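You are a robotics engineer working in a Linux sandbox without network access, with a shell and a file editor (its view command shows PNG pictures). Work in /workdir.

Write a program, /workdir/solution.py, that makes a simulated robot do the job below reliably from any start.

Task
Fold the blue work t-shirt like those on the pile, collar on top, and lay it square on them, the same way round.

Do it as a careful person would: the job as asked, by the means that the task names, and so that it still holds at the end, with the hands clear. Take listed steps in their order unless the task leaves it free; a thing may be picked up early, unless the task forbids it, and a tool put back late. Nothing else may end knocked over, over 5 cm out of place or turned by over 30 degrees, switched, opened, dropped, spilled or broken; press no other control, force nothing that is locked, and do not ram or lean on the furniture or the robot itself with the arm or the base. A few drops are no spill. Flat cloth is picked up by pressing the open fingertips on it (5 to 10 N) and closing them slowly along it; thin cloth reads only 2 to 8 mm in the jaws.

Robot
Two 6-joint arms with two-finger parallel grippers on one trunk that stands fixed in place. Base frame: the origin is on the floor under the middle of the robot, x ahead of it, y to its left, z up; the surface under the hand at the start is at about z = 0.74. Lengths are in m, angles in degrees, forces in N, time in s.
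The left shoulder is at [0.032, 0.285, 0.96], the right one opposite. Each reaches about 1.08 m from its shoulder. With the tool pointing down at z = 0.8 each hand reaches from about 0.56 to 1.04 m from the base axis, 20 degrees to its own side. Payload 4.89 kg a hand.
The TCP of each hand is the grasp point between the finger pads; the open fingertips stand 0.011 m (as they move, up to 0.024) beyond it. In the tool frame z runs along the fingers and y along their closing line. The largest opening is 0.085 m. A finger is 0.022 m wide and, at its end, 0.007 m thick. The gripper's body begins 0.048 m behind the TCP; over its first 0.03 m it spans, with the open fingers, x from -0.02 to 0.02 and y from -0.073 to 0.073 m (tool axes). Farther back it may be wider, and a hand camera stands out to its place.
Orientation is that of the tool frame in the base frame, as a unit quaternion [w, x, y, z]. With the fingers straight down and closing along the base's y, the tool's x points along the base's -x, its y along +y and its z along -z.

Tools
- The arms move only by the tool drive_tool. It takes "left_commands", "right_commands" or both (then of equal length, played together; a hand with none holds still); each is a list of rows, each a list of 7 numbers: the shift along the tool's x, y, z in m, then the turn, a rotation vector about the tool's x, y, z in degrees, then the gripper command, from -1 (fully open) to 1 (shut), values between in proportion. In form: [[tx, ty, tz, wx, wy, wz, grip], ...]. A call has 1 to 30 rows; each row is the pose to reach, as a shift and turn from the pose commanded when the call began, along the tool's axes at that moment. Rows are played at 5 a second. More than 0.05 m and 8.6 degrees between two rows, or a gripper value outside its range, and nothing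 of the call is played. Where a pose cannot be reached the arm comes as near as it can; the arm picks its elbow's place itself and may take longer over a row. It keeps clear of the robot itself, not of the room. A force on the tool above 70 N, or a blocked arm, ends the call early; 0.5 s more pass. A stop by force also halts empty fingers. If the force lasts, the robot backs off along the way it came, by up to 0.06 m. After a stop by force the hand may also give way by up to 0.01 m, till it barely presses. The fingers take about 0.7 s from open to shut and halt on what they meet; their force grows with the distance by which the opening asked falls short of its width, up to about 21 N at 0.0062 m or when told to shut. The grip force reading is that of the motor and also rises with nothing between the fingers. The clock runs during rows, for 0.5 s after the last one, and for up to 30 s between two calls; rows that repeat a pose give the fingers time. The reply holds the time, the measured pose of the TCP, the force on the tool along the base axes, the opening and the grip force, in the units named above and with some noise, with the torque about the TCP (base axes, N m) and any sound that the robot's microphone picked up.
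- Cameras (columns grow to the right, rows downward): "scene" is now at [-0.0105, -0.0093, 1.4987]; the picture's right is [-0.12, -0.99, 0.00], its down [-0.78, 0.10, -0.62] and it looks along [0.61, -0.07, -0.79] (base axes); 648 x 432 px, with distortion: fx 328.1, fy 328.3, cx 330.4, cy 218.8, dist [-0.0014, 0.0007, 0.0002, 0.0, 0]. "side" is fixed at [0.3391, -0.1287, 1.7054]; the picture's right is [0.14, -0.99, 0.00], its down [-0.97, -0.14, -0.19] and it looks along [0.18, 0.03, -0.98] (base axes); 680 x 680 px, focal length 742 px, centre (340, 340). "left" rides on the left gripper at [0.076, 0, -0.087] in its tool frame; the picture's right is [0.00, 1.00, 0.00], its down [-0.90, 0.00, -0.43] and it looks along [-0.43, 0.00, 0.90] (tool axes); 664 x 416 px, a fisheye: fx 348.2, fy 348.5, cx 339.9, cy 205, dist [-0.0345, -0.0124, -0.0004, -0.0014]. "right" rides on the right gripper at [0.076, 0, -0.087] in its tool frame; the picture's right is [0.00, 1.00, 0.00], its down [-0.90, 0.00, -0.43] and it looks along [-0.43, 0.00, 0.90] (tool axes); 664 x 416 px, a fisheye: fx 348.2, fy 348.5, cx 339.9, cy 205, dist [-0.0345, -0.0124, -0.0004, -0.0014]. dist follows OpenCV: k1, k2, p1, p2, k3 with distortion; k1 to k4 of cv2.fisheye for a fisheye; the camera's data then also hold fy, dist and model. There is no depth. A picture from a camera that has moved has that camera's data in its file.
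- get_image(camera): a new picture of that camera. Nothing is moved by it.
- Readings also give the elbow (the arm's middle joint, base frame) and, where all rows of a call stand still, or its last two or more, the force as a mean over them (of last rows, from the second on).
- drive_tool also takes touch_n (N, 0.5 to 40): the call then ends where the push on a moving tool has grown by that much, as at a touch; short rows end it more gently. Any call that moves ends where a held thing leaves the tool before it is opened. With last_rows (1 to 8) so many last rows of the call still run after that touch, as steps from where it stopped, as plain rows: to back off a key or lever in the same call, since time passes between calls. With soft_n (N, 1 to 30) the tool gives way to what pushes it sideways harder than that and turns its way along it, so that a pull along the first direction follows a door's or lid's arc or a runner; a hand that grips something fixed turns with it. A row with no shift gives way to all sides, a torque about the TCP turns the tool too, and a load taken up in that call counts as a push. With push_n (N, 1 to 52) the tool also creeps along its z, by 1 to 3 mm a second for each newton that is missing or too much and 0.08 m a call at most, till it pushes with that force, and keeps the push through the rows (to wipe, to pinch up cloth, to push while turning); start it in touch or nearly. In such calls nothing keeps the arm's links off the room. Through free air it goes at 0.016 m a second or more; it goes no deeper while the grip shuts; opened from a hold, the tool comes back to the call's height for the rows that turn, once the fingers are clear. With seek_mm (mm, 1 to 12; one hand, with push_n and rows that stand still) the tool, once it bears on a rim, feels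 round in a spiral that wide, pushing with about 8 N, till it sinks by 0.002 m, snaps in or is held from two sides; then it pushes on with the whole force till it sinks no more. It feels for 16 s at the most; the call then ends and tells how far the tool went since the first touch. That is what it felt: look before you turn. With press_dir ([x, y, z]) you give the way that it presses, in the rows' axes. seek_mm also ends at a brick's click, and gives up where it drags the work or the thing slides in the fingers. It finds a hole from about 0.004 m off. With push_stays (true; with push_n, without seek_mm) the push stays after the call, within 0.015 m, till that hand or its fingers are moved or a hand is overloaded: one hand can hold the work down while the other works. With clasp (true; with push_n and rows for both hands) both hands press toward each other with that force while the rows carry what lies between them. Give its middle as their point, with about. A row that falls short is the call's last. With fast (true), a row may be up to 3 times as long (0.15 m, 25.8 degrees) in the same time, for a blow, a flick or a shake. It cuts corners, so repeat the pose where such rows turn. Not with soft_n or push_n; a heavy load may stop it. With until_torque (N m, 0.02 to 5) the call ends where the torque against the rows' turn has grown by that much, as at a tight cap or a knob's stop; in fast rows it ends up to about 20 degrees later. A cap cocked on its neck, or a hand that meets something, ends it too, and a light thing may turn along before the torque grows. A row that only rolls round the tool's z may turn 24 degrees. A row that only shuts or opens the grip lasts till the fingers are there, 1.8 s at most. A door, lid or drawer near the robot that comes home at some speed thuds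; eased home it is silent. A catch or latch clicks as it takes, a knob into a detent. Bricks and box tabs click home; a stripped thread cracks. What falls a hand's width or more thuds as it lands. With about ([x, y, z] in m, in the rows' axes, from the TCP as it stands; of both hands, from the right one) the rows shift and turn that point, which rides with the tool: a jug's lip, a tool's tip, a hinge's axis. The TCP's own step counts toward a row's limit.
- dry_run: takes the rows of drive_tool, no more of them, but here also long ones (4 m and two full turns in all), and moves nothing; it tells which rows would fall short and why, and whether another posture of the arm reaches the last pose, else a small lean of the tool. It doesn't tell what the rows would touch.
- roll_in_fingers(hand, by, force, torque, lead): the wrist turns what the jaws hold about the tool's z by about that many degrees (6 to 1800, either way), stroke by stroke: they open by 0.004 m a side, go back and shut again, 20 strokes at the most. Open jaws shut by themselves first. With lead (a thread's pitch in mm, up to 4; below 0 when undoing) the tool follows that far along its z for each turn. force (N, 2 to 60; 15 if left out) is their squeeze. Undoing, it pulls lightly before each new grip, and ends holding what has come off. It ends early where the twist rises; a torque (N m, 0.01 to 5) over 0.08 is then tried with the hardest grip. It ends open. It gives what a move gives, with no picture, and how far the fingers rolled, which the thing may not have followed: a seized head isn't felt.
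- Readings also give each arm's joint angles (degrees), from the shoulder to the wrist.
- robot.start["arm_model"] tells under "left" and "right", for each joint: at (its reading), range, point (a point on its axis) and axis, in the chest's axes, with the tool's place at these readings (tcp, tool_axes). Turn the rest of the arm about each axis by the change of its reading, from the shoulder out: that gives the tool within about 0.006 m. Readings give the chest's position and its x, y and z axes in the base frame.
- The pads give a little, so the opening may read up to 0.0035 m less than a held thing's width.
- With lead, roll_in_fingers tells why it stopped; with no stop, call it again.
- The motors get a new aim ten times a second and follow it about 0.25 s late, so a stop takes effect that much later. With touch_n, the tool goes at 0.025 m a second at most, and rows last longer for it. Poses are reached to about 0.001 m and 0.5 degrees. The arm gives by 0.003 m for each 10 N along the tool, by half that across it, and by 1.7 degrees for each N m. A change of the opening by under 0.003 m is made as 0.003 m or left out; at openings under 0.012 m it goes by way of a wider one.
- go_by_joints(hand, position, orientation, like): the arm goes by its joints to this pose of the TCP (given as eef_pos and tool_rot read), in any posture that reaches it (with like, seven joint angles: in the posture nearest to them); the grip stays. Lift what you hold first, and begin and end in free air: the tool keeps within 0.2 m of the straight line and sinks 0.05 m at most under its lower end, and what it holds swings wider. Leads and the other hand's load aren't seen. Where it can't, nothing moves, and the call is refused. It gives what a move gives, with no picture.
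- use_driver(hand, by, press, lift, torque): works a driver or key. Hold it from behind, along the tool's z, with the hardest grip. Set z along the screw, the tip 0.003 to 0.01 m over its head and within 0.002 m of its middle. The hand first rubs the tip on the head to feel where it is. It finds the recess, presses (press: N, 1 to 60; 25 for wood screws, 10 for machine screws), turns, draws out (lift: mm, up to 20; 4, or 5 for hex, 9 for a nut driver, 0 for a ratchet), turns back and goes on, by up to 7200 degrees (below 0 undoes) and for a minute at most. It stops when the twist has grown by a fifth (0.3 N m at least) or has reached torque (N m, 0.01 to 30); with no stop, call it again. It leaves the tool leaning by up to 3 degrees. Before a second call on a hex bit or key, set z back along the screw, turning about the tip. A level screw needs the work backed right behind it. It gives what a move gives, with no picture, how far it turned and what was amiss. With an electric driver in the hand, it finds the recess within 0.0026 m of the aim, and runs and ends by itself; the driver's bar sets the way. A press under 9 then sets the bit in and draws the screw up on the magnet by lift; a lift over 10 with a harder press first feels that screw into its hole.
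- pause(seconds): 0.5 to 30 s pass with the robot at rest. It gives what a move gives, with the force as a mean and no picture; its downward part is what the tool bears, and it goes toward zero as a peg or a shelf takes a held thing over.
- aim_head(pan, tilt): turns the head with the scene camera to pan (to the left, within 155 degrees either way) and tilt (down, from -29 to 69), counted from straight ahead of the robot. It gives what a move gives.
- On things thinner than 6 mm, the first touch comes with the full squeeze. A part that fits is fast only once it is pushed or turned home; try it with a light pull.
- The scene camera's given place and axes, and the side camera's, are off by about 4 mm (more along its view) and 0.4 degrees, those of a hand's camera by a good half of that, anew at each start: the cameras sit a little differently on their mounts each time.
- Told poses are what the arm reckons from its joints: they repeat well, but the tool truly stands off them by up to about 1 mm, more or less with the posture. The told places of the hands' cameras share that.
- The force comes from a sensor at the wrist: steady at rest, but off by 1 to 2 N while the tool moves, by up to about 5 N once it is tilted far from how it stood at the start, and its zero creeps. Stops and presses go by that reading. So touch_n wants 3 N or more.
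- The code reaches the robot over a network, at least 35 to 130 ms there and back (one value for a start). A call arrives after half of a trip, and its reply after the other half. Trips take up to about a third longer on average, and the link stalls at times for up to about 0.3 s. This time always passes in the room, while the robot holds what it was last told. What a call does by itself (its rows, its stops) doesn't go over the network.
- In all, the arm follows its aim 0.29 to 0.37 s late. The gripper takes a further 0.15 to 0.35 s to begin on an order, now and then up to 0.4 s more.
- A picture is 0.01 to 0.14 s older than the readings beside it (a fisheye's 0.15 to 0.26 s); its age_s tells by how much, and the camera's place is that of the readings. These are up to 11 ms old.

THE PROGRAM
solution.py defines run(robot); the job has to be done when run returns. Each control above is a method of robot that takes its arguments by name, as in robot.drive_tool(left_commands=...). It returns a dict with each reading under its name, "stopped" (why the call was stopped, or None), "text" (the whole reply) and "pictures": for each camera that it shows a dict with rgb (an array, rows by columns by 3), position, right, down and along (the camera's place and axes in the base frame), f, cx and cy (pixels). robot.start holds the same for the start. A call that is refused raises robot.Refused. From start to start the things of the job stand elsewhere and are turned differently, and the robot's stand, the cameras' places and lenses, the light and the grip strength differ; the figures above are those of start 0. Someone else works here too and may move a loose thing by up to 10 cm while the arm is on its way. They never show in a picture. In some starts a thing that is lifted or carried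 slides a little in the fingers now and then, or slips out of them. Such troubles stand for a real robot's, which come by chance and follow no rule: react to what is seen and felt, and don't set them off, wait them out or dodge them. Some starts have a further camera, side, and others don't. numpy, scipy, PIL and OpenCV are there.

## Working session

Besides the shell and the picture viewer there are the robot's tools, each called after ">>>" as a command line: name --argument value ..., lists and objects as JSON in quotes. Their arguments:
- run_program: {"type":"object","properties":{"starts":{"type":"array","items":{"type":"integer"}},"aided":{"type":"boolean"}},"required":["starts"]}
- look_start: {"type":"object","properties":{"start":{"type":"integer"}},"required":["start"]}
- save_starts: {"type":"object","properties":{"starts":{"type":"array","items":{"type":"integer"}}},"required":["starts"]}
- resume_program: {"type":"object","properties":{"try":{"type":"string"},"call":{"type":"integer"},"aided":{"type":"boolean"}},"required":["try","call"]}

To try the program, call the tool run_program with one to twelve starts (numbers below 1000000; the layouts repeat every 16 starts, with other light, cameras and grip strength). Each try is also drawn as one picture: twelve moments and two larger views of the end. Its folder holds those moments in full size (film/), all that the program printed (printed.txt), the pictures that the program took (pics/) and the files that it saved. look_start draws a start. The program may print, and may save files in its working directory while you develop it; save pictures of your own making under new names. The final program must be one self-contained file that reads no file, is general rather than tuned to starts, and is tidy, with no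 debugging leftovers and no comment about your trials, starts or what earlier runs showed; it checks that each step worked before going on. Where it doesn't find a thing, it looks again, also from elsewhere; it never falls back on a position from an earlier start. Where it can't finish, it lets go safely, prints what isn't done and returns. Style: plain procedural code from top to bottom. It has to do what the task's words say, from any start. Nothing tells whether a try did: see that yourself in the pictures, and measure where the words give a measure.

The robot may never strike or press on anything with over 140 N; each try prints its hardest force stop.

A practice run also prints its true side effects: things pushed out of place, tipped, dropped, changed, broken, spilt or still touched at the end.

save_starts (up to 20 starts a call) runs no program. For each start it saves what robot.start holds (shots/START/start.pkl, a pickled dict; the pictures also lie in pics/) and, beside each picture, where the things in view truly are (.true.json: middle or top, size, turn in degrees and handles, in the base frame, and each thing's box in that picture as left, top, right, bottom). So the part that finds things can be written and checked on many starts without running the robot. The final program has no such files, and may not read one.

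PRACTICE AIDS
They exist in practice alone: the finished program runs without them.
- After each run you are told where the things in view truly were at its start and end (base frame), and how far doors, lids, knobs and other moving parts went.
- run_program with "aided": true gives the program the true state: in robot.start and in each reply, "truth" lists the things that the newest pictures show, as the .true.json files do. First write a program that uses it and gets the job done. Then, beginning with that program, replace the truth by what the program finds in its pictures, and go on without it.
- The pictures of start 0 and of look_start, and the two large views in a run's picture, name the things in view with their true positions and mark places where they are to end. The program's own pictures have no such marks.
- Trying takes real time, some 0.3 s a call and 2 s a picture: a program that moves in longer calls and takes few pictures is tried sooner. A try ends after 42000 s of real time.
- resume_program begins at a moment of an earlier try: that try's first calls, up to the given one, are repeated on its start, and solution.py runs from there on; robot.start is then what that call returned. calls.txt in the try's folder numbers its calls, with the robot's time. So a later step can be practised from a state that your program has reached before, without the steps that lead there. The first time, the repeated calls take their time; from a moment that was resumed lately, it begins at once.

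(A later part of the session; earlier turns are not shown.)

```bash
cd /workdir && cat dev/shape.py dev/survey.py; ls runs | tail -50; cat sim/r5.py
```

```text
# ---------------------------------------------------------------- the shirt's shape

# Half of the flat shirt's outline from the middle of the neck to the middle of the hem: across, down from the top.
PATTERN = np.array([(0, 0.018), (0.025, 0.016), (0.05, 0.01), (0.072, 0), (0.21, 0.064), (0.372, 0.155), (0.3, 0.277),
                    (0.24, 0.262), (0.238, 0.675), (0, 0.675)])
HALF_BODY, LENGTH = PATTERN[-2]
FOLDED_WIDTH, FOLDED_LENGTH, PILE_TOP = 0.286, 0.372, TABLE + 0.04
# From the top of a shirt to the lowest point of its collar, and to the middle of the folded shirt.
COLLAR_DEPTH, COLLAR_END = 0.105, 0.173


def along_line(corners, gap):
    """Evenly spaced points on a chain of straight lines."""
    run = np.concatenate([[0], np.cumsum(np.linalg.norm(np.diff(corners, axis=0), axis=1))])
    s = np.linspace(0, run[-1], int(run[-1] / gap) + 1)
    return np.stack([np.interp(s, run, corners[:, k]) for k in (0, 1)], -1)


def both_halves(points):  #dbg
    return np.concatenate([points[::-1] * [-1, 1], points])  #dbg


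def placed(points, fit):
    """Pattern points on the bench for a fit (x, y of the top's middle, bearing toward the hem)."""
    points, toward = np.asarray(points, float), heading(fit[2])
    return np.asarray(fit[:2]) + points[..., :1] * leftward(toward) + points[..., 1:] * toward


def outline(shirt):
    contour = max(cv2.findContours(shirt.astype(np.uint8), cv2.RETR_EXTERNAL, cv2.CHAIN_APPROX_NONE)[0], key=len)[:, 0]
    points = ndimage.gaussian_filter1d(GRID[contour[:, 1], contour[:, 0]], 1.0, axis=0, mode="wrap")
    return along_line(np.concatenate([points, points[:1]]), 0.004)[:-1]


def bends(edge, reach=5):
    """The angle by which the outline turns at each point, positive at outer corners."""
    before, after = edge - np.roll(edge, reach, 0), np.roll(edge, -reach, 0) - edge
    return np.degrees(np.arctan2(before[:, 0] * after[:, 1] - before[:, 1] * after[:, 0], (before * after).sum(1)))


def match_collar(shirt, seen, guess, across):
    """The fit, near a guess, at which this stretch of the top edge lies on the outline, and how far it is off."""
    edge = (shirt ^ grown(shirt, 1)) & ~grown(~seen, 1)
    depth = (ndimage.distance_transform_edt(~edge) * np.where(shirt, 1, -1) - 0.5) * CELL
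    line = along_line(np.concatenate([PATTERN[5:0:-1] * [-1, 1], PATTERN[:6]]), 0.008)
    line = line[(line[:, 0] > across[0]) & (line[:, 0] < across[1])]
    points, wanted = np.concatenate([line, line + [0, 0.012]]), np.repeat([0, 0.011], len(line))
    best = np.array(guess, float)
    for reach, step, turn in ((0.11, 0.005, 4.0), (0.006, 0.001, 0.5)):
        shifts = np.stack(np.meshgrid(*[np.arange(-reach, reach + 1e-6, step)] * 2), -1).reshape(-1, 2)
        found = []
        for angle in best[2] + turn * np.arange(-8, 9):
            cells = (placed(points, [*best[:2], angle]) + shifts[:, None] - GRID[0, 0]) / CELL
            miss = np.minimum(np.abs(ndimage.map_coordinates(depth, cells.transpose(2, 0, 1), order=1, cval=-1) - wanted), 0.01).mean(1)
            found.append((miss.min(), *(best[:2] + shifts[miss.argmin()]), angle))
        error, *best = min(found)
    return np.array(best), error


def top_edge(across):
    return float(np.interp(abs(across), *PATTERN[:6].T))


def print_on(cloth, seen, tone):
    """The cells of the light print within a patch of cloth."""
    inner = ~grown(~cloth, 3) & seen
    return inner & (tone[..., 0] > np.median(tone[..., 0][cloth]) + 0.55)


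def edge_scan(pic, starts, way, z=TABLE + 0.004, reach=0.2):
    """Where lines from these points along way leave the cloth; lines that the picture does not settle are dropped."""
    steps = np.arange(0, reach + 0.03, 0.001)
    cloth, seen, _ = lookup(pic, level(starts[:, None] + steps[:, None] * way, z))
    bare = ndimage.minimum_filter1d(seen, 11, axis=1, origin=-5) & ndimage.minimum_filter1d(~cloth, 31, axis=1, origin=-15)
    ends = bare.argmax(1)
    good = bare.any(1) & (ends > 3) & cloth[np.arange(len(starts)), ends - 2]
    return (starts + steps[ends, None] * way)[good]


def edge_line(points, way):
    """A straight line through most of these points, running along way: (point, direction)."""
    if len(points) < 4:
        raise Trouble("an edge of the cloth is not in sight")
    s, d = points @ way, points @ leftward(way)
    i, j = np.triu_indices(len(s), len(s) // 3)
    slope = np.median((d[j] - d[i]) / (s[j] - s[i]))
    return way * s.mean() + leftward(way) * np.median(d - slope * (s - s.mean())), unit(way + slope * leftward(way))


def hem_line(pic, fit, start, end):
    toward = heading(fit[2])
    return edge_line(edge_scan(pic, placed(between([start, LENGTH - 0.1], [end, LENGTH - 0.1], 20), fit), toward), leftward(toward))


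def crossing(first, second):
    return first[0] + first[1] * np.linalg.solve(np.column_stack([first[1], -second[1]]), second[0] - first[0])[0]


def between(a, b, count=12):
    return np.linspace(a, b, count)


# ---------------------------------------------------------------- the bench and what is on it

def bench_edges(pic, seed):
    """Note the first straight colour edges in each direction from a point on the bench."""
    cloth, seen, tone = lookup(pic, level(GRID, TABLE))
    tone = cv2.GaussianBlur(tone * np.float32([1, 4, 2]), (0, 0), 1)
    tone[grown(cloth | ~seen, 7)] = np.nan
    i, j = cell_of(seed)
    for name, axis, way in (("front", 0, -1), ("back", 0, 1), ("right", 1, -1), ("left", 1, 1)):
        band = tone[:, max(j - 100, 0):j + 100] if axis == 0 else tone[max(i - 50, 0):i + 130].transpose(1, 0, 2)
        jumps = np.linalg.norm(band[6:] - band[:-6], axis=-1)
        strong = np.nan_to_num(jumps) > 0.22
        valid = np.isfinite(jumps).sum(1)
        edge = (valid > 30) & (strong.sum(1) > 0.6 * valid)
        order = np.arange((i, j)[axis], len(jumps)) if way > 0 else np.arange((i, j)[axis] - 6, -1, -1)
        blind = np.cumsum(valid[order] <= 30) * CELL
        found = order[edge[order] & (blind < 0.03)]
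        if len(found):
            value = GRID[0, 0, axis] + (found[0] + 3 + 2 * way) * CELL
            S["bench"][name] = (min if way > 0 else max)(value, S["bench"].get(name, value))


def box_of(points):
    """Middle, long axis, length and width of the smallest rectangle round some points."""
    middle, size, angle = cv2.minAreaRect(np.asarray(points, np.float32))
    return np.array(middle, float), heading(angle + (90 if size[0] < size[1] else 0)), max(size), min(size)


def pile_fit(patch, views):
    """The pile's middle and the bearing of its collar end, toward which the yellow of the print lies from the white."""
    middle, axis = box_of(GRID[patch])[:2]
    _, seen, tone = max(views, key=lambda v: print_on(patch, *v[1:]).sum() if (v[1] & patch).sum() > 0.7 * patch.sum() else 0)
    light = print_on(patch, seen, tone)
    if light.sum() < 20:
        raise Trouble("the print on the pile is not in sight")
    blue = tone[..., 2][light]
    lead = -np.mean((blue - blue.mean()) * (GRID[light] @ axis))
    note("lead", lead, light.sum())  #dbg
    return np.array([*middle, bearing(axis * np.sign(lead))])


def survey():
    """Find the bench's edges, the pile and the loose shirt; returns the place of the shirt."""
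    pics = [picture(c, S["robot"].start) for c in ("scene", "left", "right") if c in S["robot"].start["pictures"]]
    scenes = pics[:1]
    ways = {"left": [park("left")], "right": [(*spot("right", [0.5, -0.3, 1.2]), 0.045)]}
    for attempt in range(6):
        move(ways)
        scenes += [head_picture([0.7, y, TABLE]) for y in (0.4, -0.35)]
        pics += scenes[-2:] + [picture("right")]
        views = [lookup(pic, level(GRID, TABLE + 0.02)) for pic in pics]
        seen = np.any([v[1] for v in views], 0)
        cloth = seen & np.all([v[0] | ~v[1] for v in views], 0)
        found = blobs(cloth, 0.004 / CELL ** 2)
        whole = [b for b in found if (grown(b, 3) & ~seen).sum() < 60 and b.sum() * CELL ** 2 > 0.02]
        fill = [b.sum() * CELL ** 2 / np.prod(box_of(GRID[b])[2:]) for b in whole]
        note("survey", [(np.round(GRID[b].mean(0), 3).tolist(), round(b.sum() * CELL ** 2, 3)) for b in found], np.array(fill))  #dbg
        if len(whole) >= 2 and max(fill) > 0.85:
            S["pile"] = pile_fit(whole.pop(int(np.argmax(fill))), views)
            heap = GRID[whole[0]].mean(0)
            for pic in scenes:
                bench_edges(pic, heap)
            note("pile", S["pile"], "bench", {k: round(float(v), 3) for k, v in S["bench"].items()})  #dbg
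            if {"front", "back", "left"} <= set(S["bench"]):
                return heap
        unseen = [grown(b, 3) & ~seen for b in found]
        unseen = [GRID[u].mean(0) for u in unseen if u.sum() >= 60]
        goal = unseen[0] if unseen else np.array([0.55, (-0.6, 0.0)[attempt % 2]])
        ways = {"right": [spot("right", at(goal + [0.05, 0], 1.15))], "left": [spot("left", [0.55, (0.3, 0.7)[attempt % 2], 1.1])]}
        if attempt == 2:
            pics = []
    raise Trouble("the shirt, the pile and the bench were not all found")

013_start13
013_start14
013_start2
013_start3
013_start5
013_start6
013_start7
013_start8
013_start9
014_start0
014_start1
014_start11
014_start13
014_start14
014_start2
014_start3
014_start5
014_start6
014_start7
014_start8
014_start9
015_start0
016_start1
017_start0
017_start1
017_start11
017_start13
017_start14
017_start2
017_start3
017_start5
017_start6
017_start7
017_start8
017_start9
018_start9
019_start9
020_start9
021_start0
021_start13
021_start2
021_start5
022_start5
023_start5
024_start17
024_start19
024_start23
024_start25
024_start29
025_start5
from bot import *
import traceback
def one(seed):
    G,b,S=prepare(seed,**{**params(14),"mu_self":0.5}); t0=time.time(); G['print']=lambda *a,**k:k and print(*a,**k)
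    def spread():
        G['withdraw'](G['HANDS']); top=max(S['room']+0.675,min(0.3,S['bench']['left']-0.08)); S['until']=0
        S.update({'strip tol':1,'jut tol':1})
        if len(sys.argv)>1 and '=' in sys.argv[1]: S.update(eval(sys.argv[1].replace('=',':')))
        c=b.c; a,d=c.U[:,0].copy(),c.U[:,1]; z=np.full(len(a),T+0.0013); h=0.14; a=-a
        m=a>h; z[m]+=0.003; a[m]=2*h-a[m]
        x=max(G['lay_start']()+0.14,S['bench']['front']+0.03)+0.372; c.X[:,0]=x+a; c.X[:,1]=top-d; c.X[:,2]=z; c.V[:]=0; c.still=0; b.idle(1); S['shirt']=np.array([x,top-0.3])
        r=G['inspect_side'](np.array([x,top,-90.]))
        return r[0],r[1],r[2],G['edge_line'](r[3],np.array([0,-1.]))
    G['spread_out']=spread
    fc=G['find_collar']; k=[0]
    def collar():
        try: fc()
        except G['Trouble']: pass
        k[0]+=1; return np.array([0,0.15 if k[0]==1 else 0.17])
    G['find_collar']=collar
    for n in ('inspect_strip','lay_on_pile',): hook(G,n,before=lambda *a,n=n:b.snap(n,size=0.75,px=200))
    try: G['run'](b)
    except Exception: b.warn.insert(0,traceback.format_exc()[-400:])
    tr=[l[:170].strip() for l in open('log.txt') if l.startswith(('TROUBLE','pile goal','hem pull','strip [','sweep 0.0','no grasp','travel'))]
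    b.snap('end',b.pile[:2],0.75,200); b.film+=b.film[-1:]*3; return b.film[:3],f'{seed} t={b.t:.0f} real={time.time()-t0:.0f} {score(b)} home {(b.pile-b.home).round(3)} {b.warn[:2]} {tr}'
batch(one,[int(a) for a in sys.argv[1:] if '=' not in a],-9)
```

```bash
cd /workdir && ls runs/024_start17 | head -80; ls runs/024_start17/film; tail -60 runs/024_start17/log.txt | cut -c1-220
```

```text
calls.txt
d001_tip.png
d002_hem.png
d003_collar.png
d004_rough.png
d005_flat.png
d006_pulled.png
d007_rolled.png
d008_strip.png
d009_pile.png
d010_left_look.png
d011_right_look.png
d012_left_look.png
d013_right_look.png
d014_left_open.png
d015_right_open.png
d016_left_down.png
d017_right_down.png
d018_collar.png
d019_pile.png
d020_head_end.png
d021_side_end.png
film
film.png
log.txt
p001_scene.pkl
p002_left.pkl
p003_right.pkl
p004_scene.pkl
p005_scene.pkl
p006_right.pkl
p007_scene.pkl
p008_right.pkl
p009_right.pkl
p010_scene.pkl
p011_scene.pkl
p012_left.pkl
p013_scene.pkl
p014_scene.pkl
p015_right.pkl
p016_scene.pkl
p017_scene.pkl
p018_left.pkl
p019_right.pkl
p020_scene.pkl
p021_scene.pkl
p022_left.pkl
p023_scene.pkl
p024_left.pkl
p025_right.pkl
p026_left.pkl
p027_right.pkl
p028_scene.pkl
p029_left.pkl
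p030_right.pkl
p031_left.pkl
p032_right.pkl
p033_scene.pkl
p034_scene.pkl
p035_left.pkl
p036_right.pkl
p037_right.pkl
p038_right.pkl
p039_left.pkl
p040_right.pkl
p041_left.pkl
p042_right.pkl
p043_left.pkl
p044_right.pkl
p045_left.pkl
p046_right.pkl
p047_left.pkl
p048_right.pkl
p049_right.pkl
p050_right.pkl
p051_scene.pkl
pics
printed.txt
solution.py
00_0s.png
01_14s.png
02_27s.png
03_46s.png
04_63s.png
05_74s.png
06_90s.png
07_108s.png
08_133s.png
09_158s.png
10_188s.png
11_226s.png
t=168.1 n=9 real=1 | l [0.645 0.574 1.01 ] F[-0.3, 0.4, 0.7] w=0.0848 | r [ 0.302 -0.291  1.139] F[0.0, 0.3, -0.4] w=0.0853
   truth right [[0.665, 0.048, 0.747], [0.534, 0.044, 0.762], [0.667, 0.529, 0.764], [0.578, 0.586, 0.745]] [0.629, 0.703, 0.742] 0.53 0.781
   pic 37 right
pile seen [0.469, -0.243, 18.016] 0.266 [([0.465, -0.241, 0.769], 19.0), ([0.476, -0.235, 0.749], 16.0)]
pile goal [0.469, -0.243, 18.016]
t=170.1 n=3 real=1 | l [0.645 0.574 1.01 ] F[0.0, 0.9, 0.4] w=0.0848 | r [ 0.307 -0.296  1.14 ] F[0.0, 0.8, -0.1] w=0.0853
   truth right [[0.665, 0.048, 0.747], [0.534, 0.044, 0.762], [0.667, 0.529, 0.764], [0.578, 0.586, 0.745]] [0.629, 0.703, 0.742] 0.53 0.781
   pic 38 right
t=173.8 n=9 real=2 | l [0.742 0.038 0.884] F[-0.8, 0.4, -0.4] w=0.0448 | r [0.516 0.039 0.883] F[0.1, -0.1, -0.4] w=0.0451
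   truth left [[0.665, 0.048, 0.747], [0.534, 0.044, 0.762], [0.667, 0.529, 0.764], [0.578, 0.586, 0.745]] [0.629, 0.703, 0.742] 0.53 0.781
   pic 39 left
   truth right [[0.665, 0.048, 0.747], [0.534, 0.044, 0.762], [0.667, 0.529, 0.764], [0.578, 0.586, 0.745]] [0.629, 0.703, 0.742] 0.53 0.781
   pic 40 right
target left [0.734, 0.037] [0.004, 1.0] 0 -> [0.734, 0.038] [0.004, 1.0]
target right [0.516, 0.038] [0.004, 1.0] 0 -> [0.516, 0.032] [0.004, 1.0]
t=175.7 n=5 real=10 | l [0.743 0.056 0.769] F[-2.4, -0.2, 9.0] w=0.03 | r [0.517 0.051 0.767] F[-1.8, -0.4, 9.6] w=0.0308
t=178.3 n=5 real=35 | l [0.744 0.07  0.77 ] F[-0.5, -2.5, 12.4] w=0.0032 | r [0.518 0.065 0.768] F[-1.1, -2.2, 18.0] w=0.0019
hem pull 0.368 left [-0.34 -0.   -0.94] -0 right [ 0. -0. -1.] -0
t=185.7 n=30 real=80 | l [0.743 0.181 0.842] F[-0.3, 0.2, 0.5] w=0.0024 | r [0.514 0.174 0.841] F[0.1, 0.5, -0.5] w=0.0016
   truth left [[0.667, 0.151, 0.82], [0.529, 0.176, 0.767], [0.68, 0.208, 0.764], [0.591, 0.265, 0.745]] [0.644, 0.384, 0.742] 0.35 0.826
   pic 41 left
   truth right [[0.667, 0.151, 0.82], [0.53, 0.176, 0.767], [0.68, 0.208, 0.764], [0.591, 0.265, 0.745]] [0.644, 0.384, 0.742] 0.35 0.826
   pic 42 right
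shoulders [0.76, 0.396] [0.532, 0.375] guess [0.625, 0.334]
t=188.3 n=8 real=35 | l [0.759 0.298 0.809] F[-1.0, 0.1, -1.0] w=0.0027 | r [0.528 0.3   0.811] F[-0.5, 0.4, 0.7] w=0.0016
   truth left [[0.689, 0.294, 0.801], [0.567, 0.269, 0.761], [0.682, 0.22, 0.751], [0.592, 0.267, 0.745]] [0.644, 0.384, 0.742] 0.29 0.801
   pic 43 left
   truth right [[0.689, 0.294, 0.801], [0.567, 0.269, 0.761], [0.682, 0.22, 0.751], [0.592, 0.267, 0.745]] [0.644, 0.384, 0.742] 0.29 0.801
   pic 44 right
shoulders [0.755, 0.392] [0.539, 0.374] guess [0.646, 0.386]
t=191.4 n=10 real=34 | l [0.756 0.353 0.763] F[0.1, 0.2, 1.3] w=0.0748 | r [0.533 0.353 0.765] F[-0.2, 0.8, 1.3] w=0.0748
   truth left [[0.688, 0.314, 0.776], [0.569, 0.271, 0.753], [0.682, 0.221, 0.751], [0.592, 0.267, 0.745]] [0.643, 0.384, 0.742] 0.29 0.79
   pic 45 left
   truth right [[0.688, 0.314, 0.776], [0.569, 0.271, 0.753], [0.682, 0.221, 0.751], [0.592, 0.267, 0.745]] [0.643, 0.384, 0.742] 0.29 0.79
   pic 46 right
t=192.7 n=2 real=14 | l [0.756 0.353 0.76 ] F[0.2, -0.1, 7.8] w=0.0756 | r [0.533 0.355 0.762] F[0.3, 0.1, 4.5] w=0.0753
t=196.0 n=5 real=50 | l [0.756 0.316 0.77 ] F[0.4, -1.5, 13.9] w=0.0073 | r [0.53  0.317 0.771] F[-0.2, 0.1, 4.7] w=0.0049
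last grip [0.648, 0.317] 0.218 0.273
t=203.4 n=30 real=106 | l [ 0.335 -0.127  1.102] F[-0.3, -0.7, -1.1] w=0.0065 | r [ 0.343 -0.361  1.1  ] F[0.2, 2.0, -0.4] w=0.0049
t=205.3 n=6 real=21 | l [ 0.251 -0.194  1.106] F[0.0, -0.2, -0.6] w=0.0067 | r [ 0.322 -0.418  1.105] F[-0.1, 1.5, -0.9] w=0.0049
t=210.4 n=20 real=63 | l [ 0.528 -0.104  0.82 ] F[-1.8, -0.7, 2.5] w=0.0073 | r [ 0.602 -0.326  0.82 ] F[-1.4, 1.2, 1.6] w=0.0049
   truth left [[0.5, -0.103, 0.78], [0.321, -0.097, 0.774], [0.436, -0.258, 0.78], [0.407, -0.155, 0.78]] [0.547, -0.222, 0.806] 0.24 0.851
   pic 47 left
   truth right [[0.5, -0.103, 0.78], [0.321, -0.097, 0.774], [0.436, -0.258, 0.78], [0.407, -0.155, 0.78]] [0.547, -0.222, 0.806] 0.24 0.851
   pic 48 right
sweep 0.065 left [-0.18 -0.05 -0.98] [-0.18 -0.05 -0.98] right [-0.26  0.28 -0.93] [-0.26  0.28 -0.93]
t=214.0 n=13 real=42 | l [ 0.606 -0.078  0.872] F[-1.0, 0.8, 0.1] w=0.0351 | r [ 0.68  -0.3    0.873] F[-0.2, 0.1, -0.2] w=0.0348
t=216.9 n=11 real=2 | l [0.42  0.62  1.047] F[-0.4, 0.4, 0.4] w=0.0451 | r [ 0.68  -0.3    0.872] F[0.5, 0.6, 0.0] w=0.0348
t=219.7 n=10 real=2 | l [0.42  0.62  1.048] F[-0.2, 0.5, 0.2] w=0.0451 | r [ 0.564 -0.212  0.941] F[0.7, 0.4, 0.0] w=0.0853
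   truth right [[0.501, -0.102, 0.781], [0.32, -0.094, 0.772], [0.436, -0.258, 0.78], [0.408, -0.155, 0.78]] [0.616, -0.194, 0.781] 0.28 0.851
   pic 49 right
collar [0.003, 0.167] 0.49183238
t=222.0 n=7 real=1 | l [0.42  0.62  1.048] F[0.0, 0.5, 0.8] w=0.0451 | r [ 0.307 -0.295  1.139] F[0.3, 0.3, -0.2] w=0.0853
   truth right [[0.501, -0.102, 0.781], [0.32, -0.094, 0.772], [0.436, -0.258, 0.78], [0.408, -0.155, 0.78]] [0.616, -0.194, 0.781] 0.28 0.851
   pic 50 right
stack [-0.13, -0.19] [0.192, 0.162] print 729 1016 [0.002, -0.07] [0.0, -0.078]
TROUBLE the shirt does not lie square on the pile
t=223.7 n=4 real=1 | l [0.42  0.62  1.051] F[0.6, 0.5, 0.1] w=0.0451 | r [ 0.419 -0.401  1.05 ] F[0.7, 0.2, 0.4] w=0.0451
   truth scene [[0.501, -0.102, 0.781], [0.32, -0.094, 0.772], [0.436, -0.258, 0.78], [0.408, -0.155, 0.78]] [0.616, -0.194, 0.781] 0.28 0.851
   pic 51 scene
```

```bash
cd /workdir && cat mont.py tops.py real.py; for r in 17 23 25 29; do ls runs/024_start$r/*pile.png runs/024_start$r/*collar.png; done
```

```text
import sys,glob,cv2,numpy as np,os
def mont(files,out,cols=3,w=640):
    ims=[]
    for f in files:
        im=cv2.imread(f); s=w/im.shape[1]; im=cv2.resize(im,None,fx=s,fy=s,interpolation=cv2.INTER_AREA if s<1 else cv2.INTER_CUBIC)
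        cv2.putText(im,os.path.basename(f)[:-4],(5,18),0,0.6,(0,0,255),2); ims.append(im)
    rows=[]
    for a in range(0,len(ims),cols):
        r=ims[a:a+cols]; h=max(i.shape[0] for i in r)
        row=np.zeros((h,w*cols,3),'u1')
        for k,i in enumerate(r): row[:i.shape[0],k*w:k*w+i.shape[1]]=i[:,:w]
        rows.append(row)
    cv2.imwrite(out,np.vstack(rows))
if __name__=='__main__':
    cols=int(sys.argv[1]); w=int(sys.argv[2]); mont(sys.argv[3:],'v/m0.png',cols,w)
import cv2,glob,numpy as np,sys,os
ims=[]; C=int(os.environ.get('C',4))
for spec in sys.argv[1:]:
    r,k,n=spec.split(':')
    for f in sorted(glob.glob(f'runs/{r}_start{k}/d{int(n):03d}*' if n.isdigit() else f'runs/{r}_start{k}/d*{n}.png')):
        im=cv2.imread(f)
        if im.shape[:2]!=(400,700): continue
        im=im[40:380,70:510].copy(); im=(255*(im/255.)**0.7).astype('u1')
        cv2.putText(im,f'{r} {k} {f.split("/")[-1][:-4]}',(5,15),0,0.5,(0,0,255),1); ims.append(im)
while len(ims)%C: ims.append(ims[0]*0)
out=np.vstack([np.hstack(ims[i:i+C]) for i in range(0,len(ims),C)])
if out.shape[1]>1800: out=cv2.resize(out,None,fx=1800/out.shape[1],fy=1800/out.shape[1],interpolation=cv2.INTER_AREA)
cv2.imwrite('v/m0.png',out)
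import pickle, glob, sys
import solution as M
from solution import *
M.note=lambda *a: None
M.save=lambda *a: None
def load(f):
    d=pickle.load(open(f,'rb')); S.update(now=d['now'],pile=d['pile'],bench=d['bench']); p=dict(d['pic']); p['rgb']=cv2.imdecode(p['rgb'],1)
    dump=pickle.dump; M.open=lambda *a: None; pickle.dump=lambda *a: None
    try: pic=picture(d['camera'],{'pictures':{d['camera']:p}})
    finally: pickle.dump=dump; del M.open
    return pic,d
def before(run,word,count=1):
    """the last pictures before each log line that starts with word"""
    out=[]; last=[]
    for l in open(f'runs/{run}/log.txt'):
        if l.startswith('   pic'): _,k,c=l.split(); last.append(f'runs/{run}/p{int(k):03d}_{c}.pkl')
        if l.startswith(word): out.append((l.strip(),last[-count:]))
    return out
runs/024_start17/d003_collar.png
runs/024_start17/d009_pile.png
runs/024_start17/d018_collar.png
runs/024_start17/d019_pile.png
runs/024_start23/d003_collar.png
runs/024_start23/d006_collar.png
runs/024_start23/d012_pile.png
runs/024_start23/d021_collar.png
runs/024_start25/d003_collar.png
runs/024_start25/d007_collar.png
runs/024_start25/d010_collar.png
runs/024_start29/d003_collar.png
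runs/024_start29/d009_pile.png
runs/024_start29/d018_collar.png
runs/024_start29/d019_collar.png
runs/024_start29/d020_collar.png
runs/024_start29/d021_pile.pngls: cannot access 'runs/024_start25/*pile.png': No such file or directory
```

```bash
cd /workdir && python3 mont.py 3 620 runs/024_start17/d009_pile.png runs/024_start17/d019_pile.png runs/024_start29/d021_pile.png runs/024_start17/film/11_226s.png $(ls runs/024_start29/film/11*) $(ls runs/024_start23/film/11*) $(ls runs/023_start5/*pile.png | tail -1) $(ls runs/022_start5/*pile.png | tail -1) $(ls runs/025_start5/*pile.png | tail -1)
```

```text
(no output)
```

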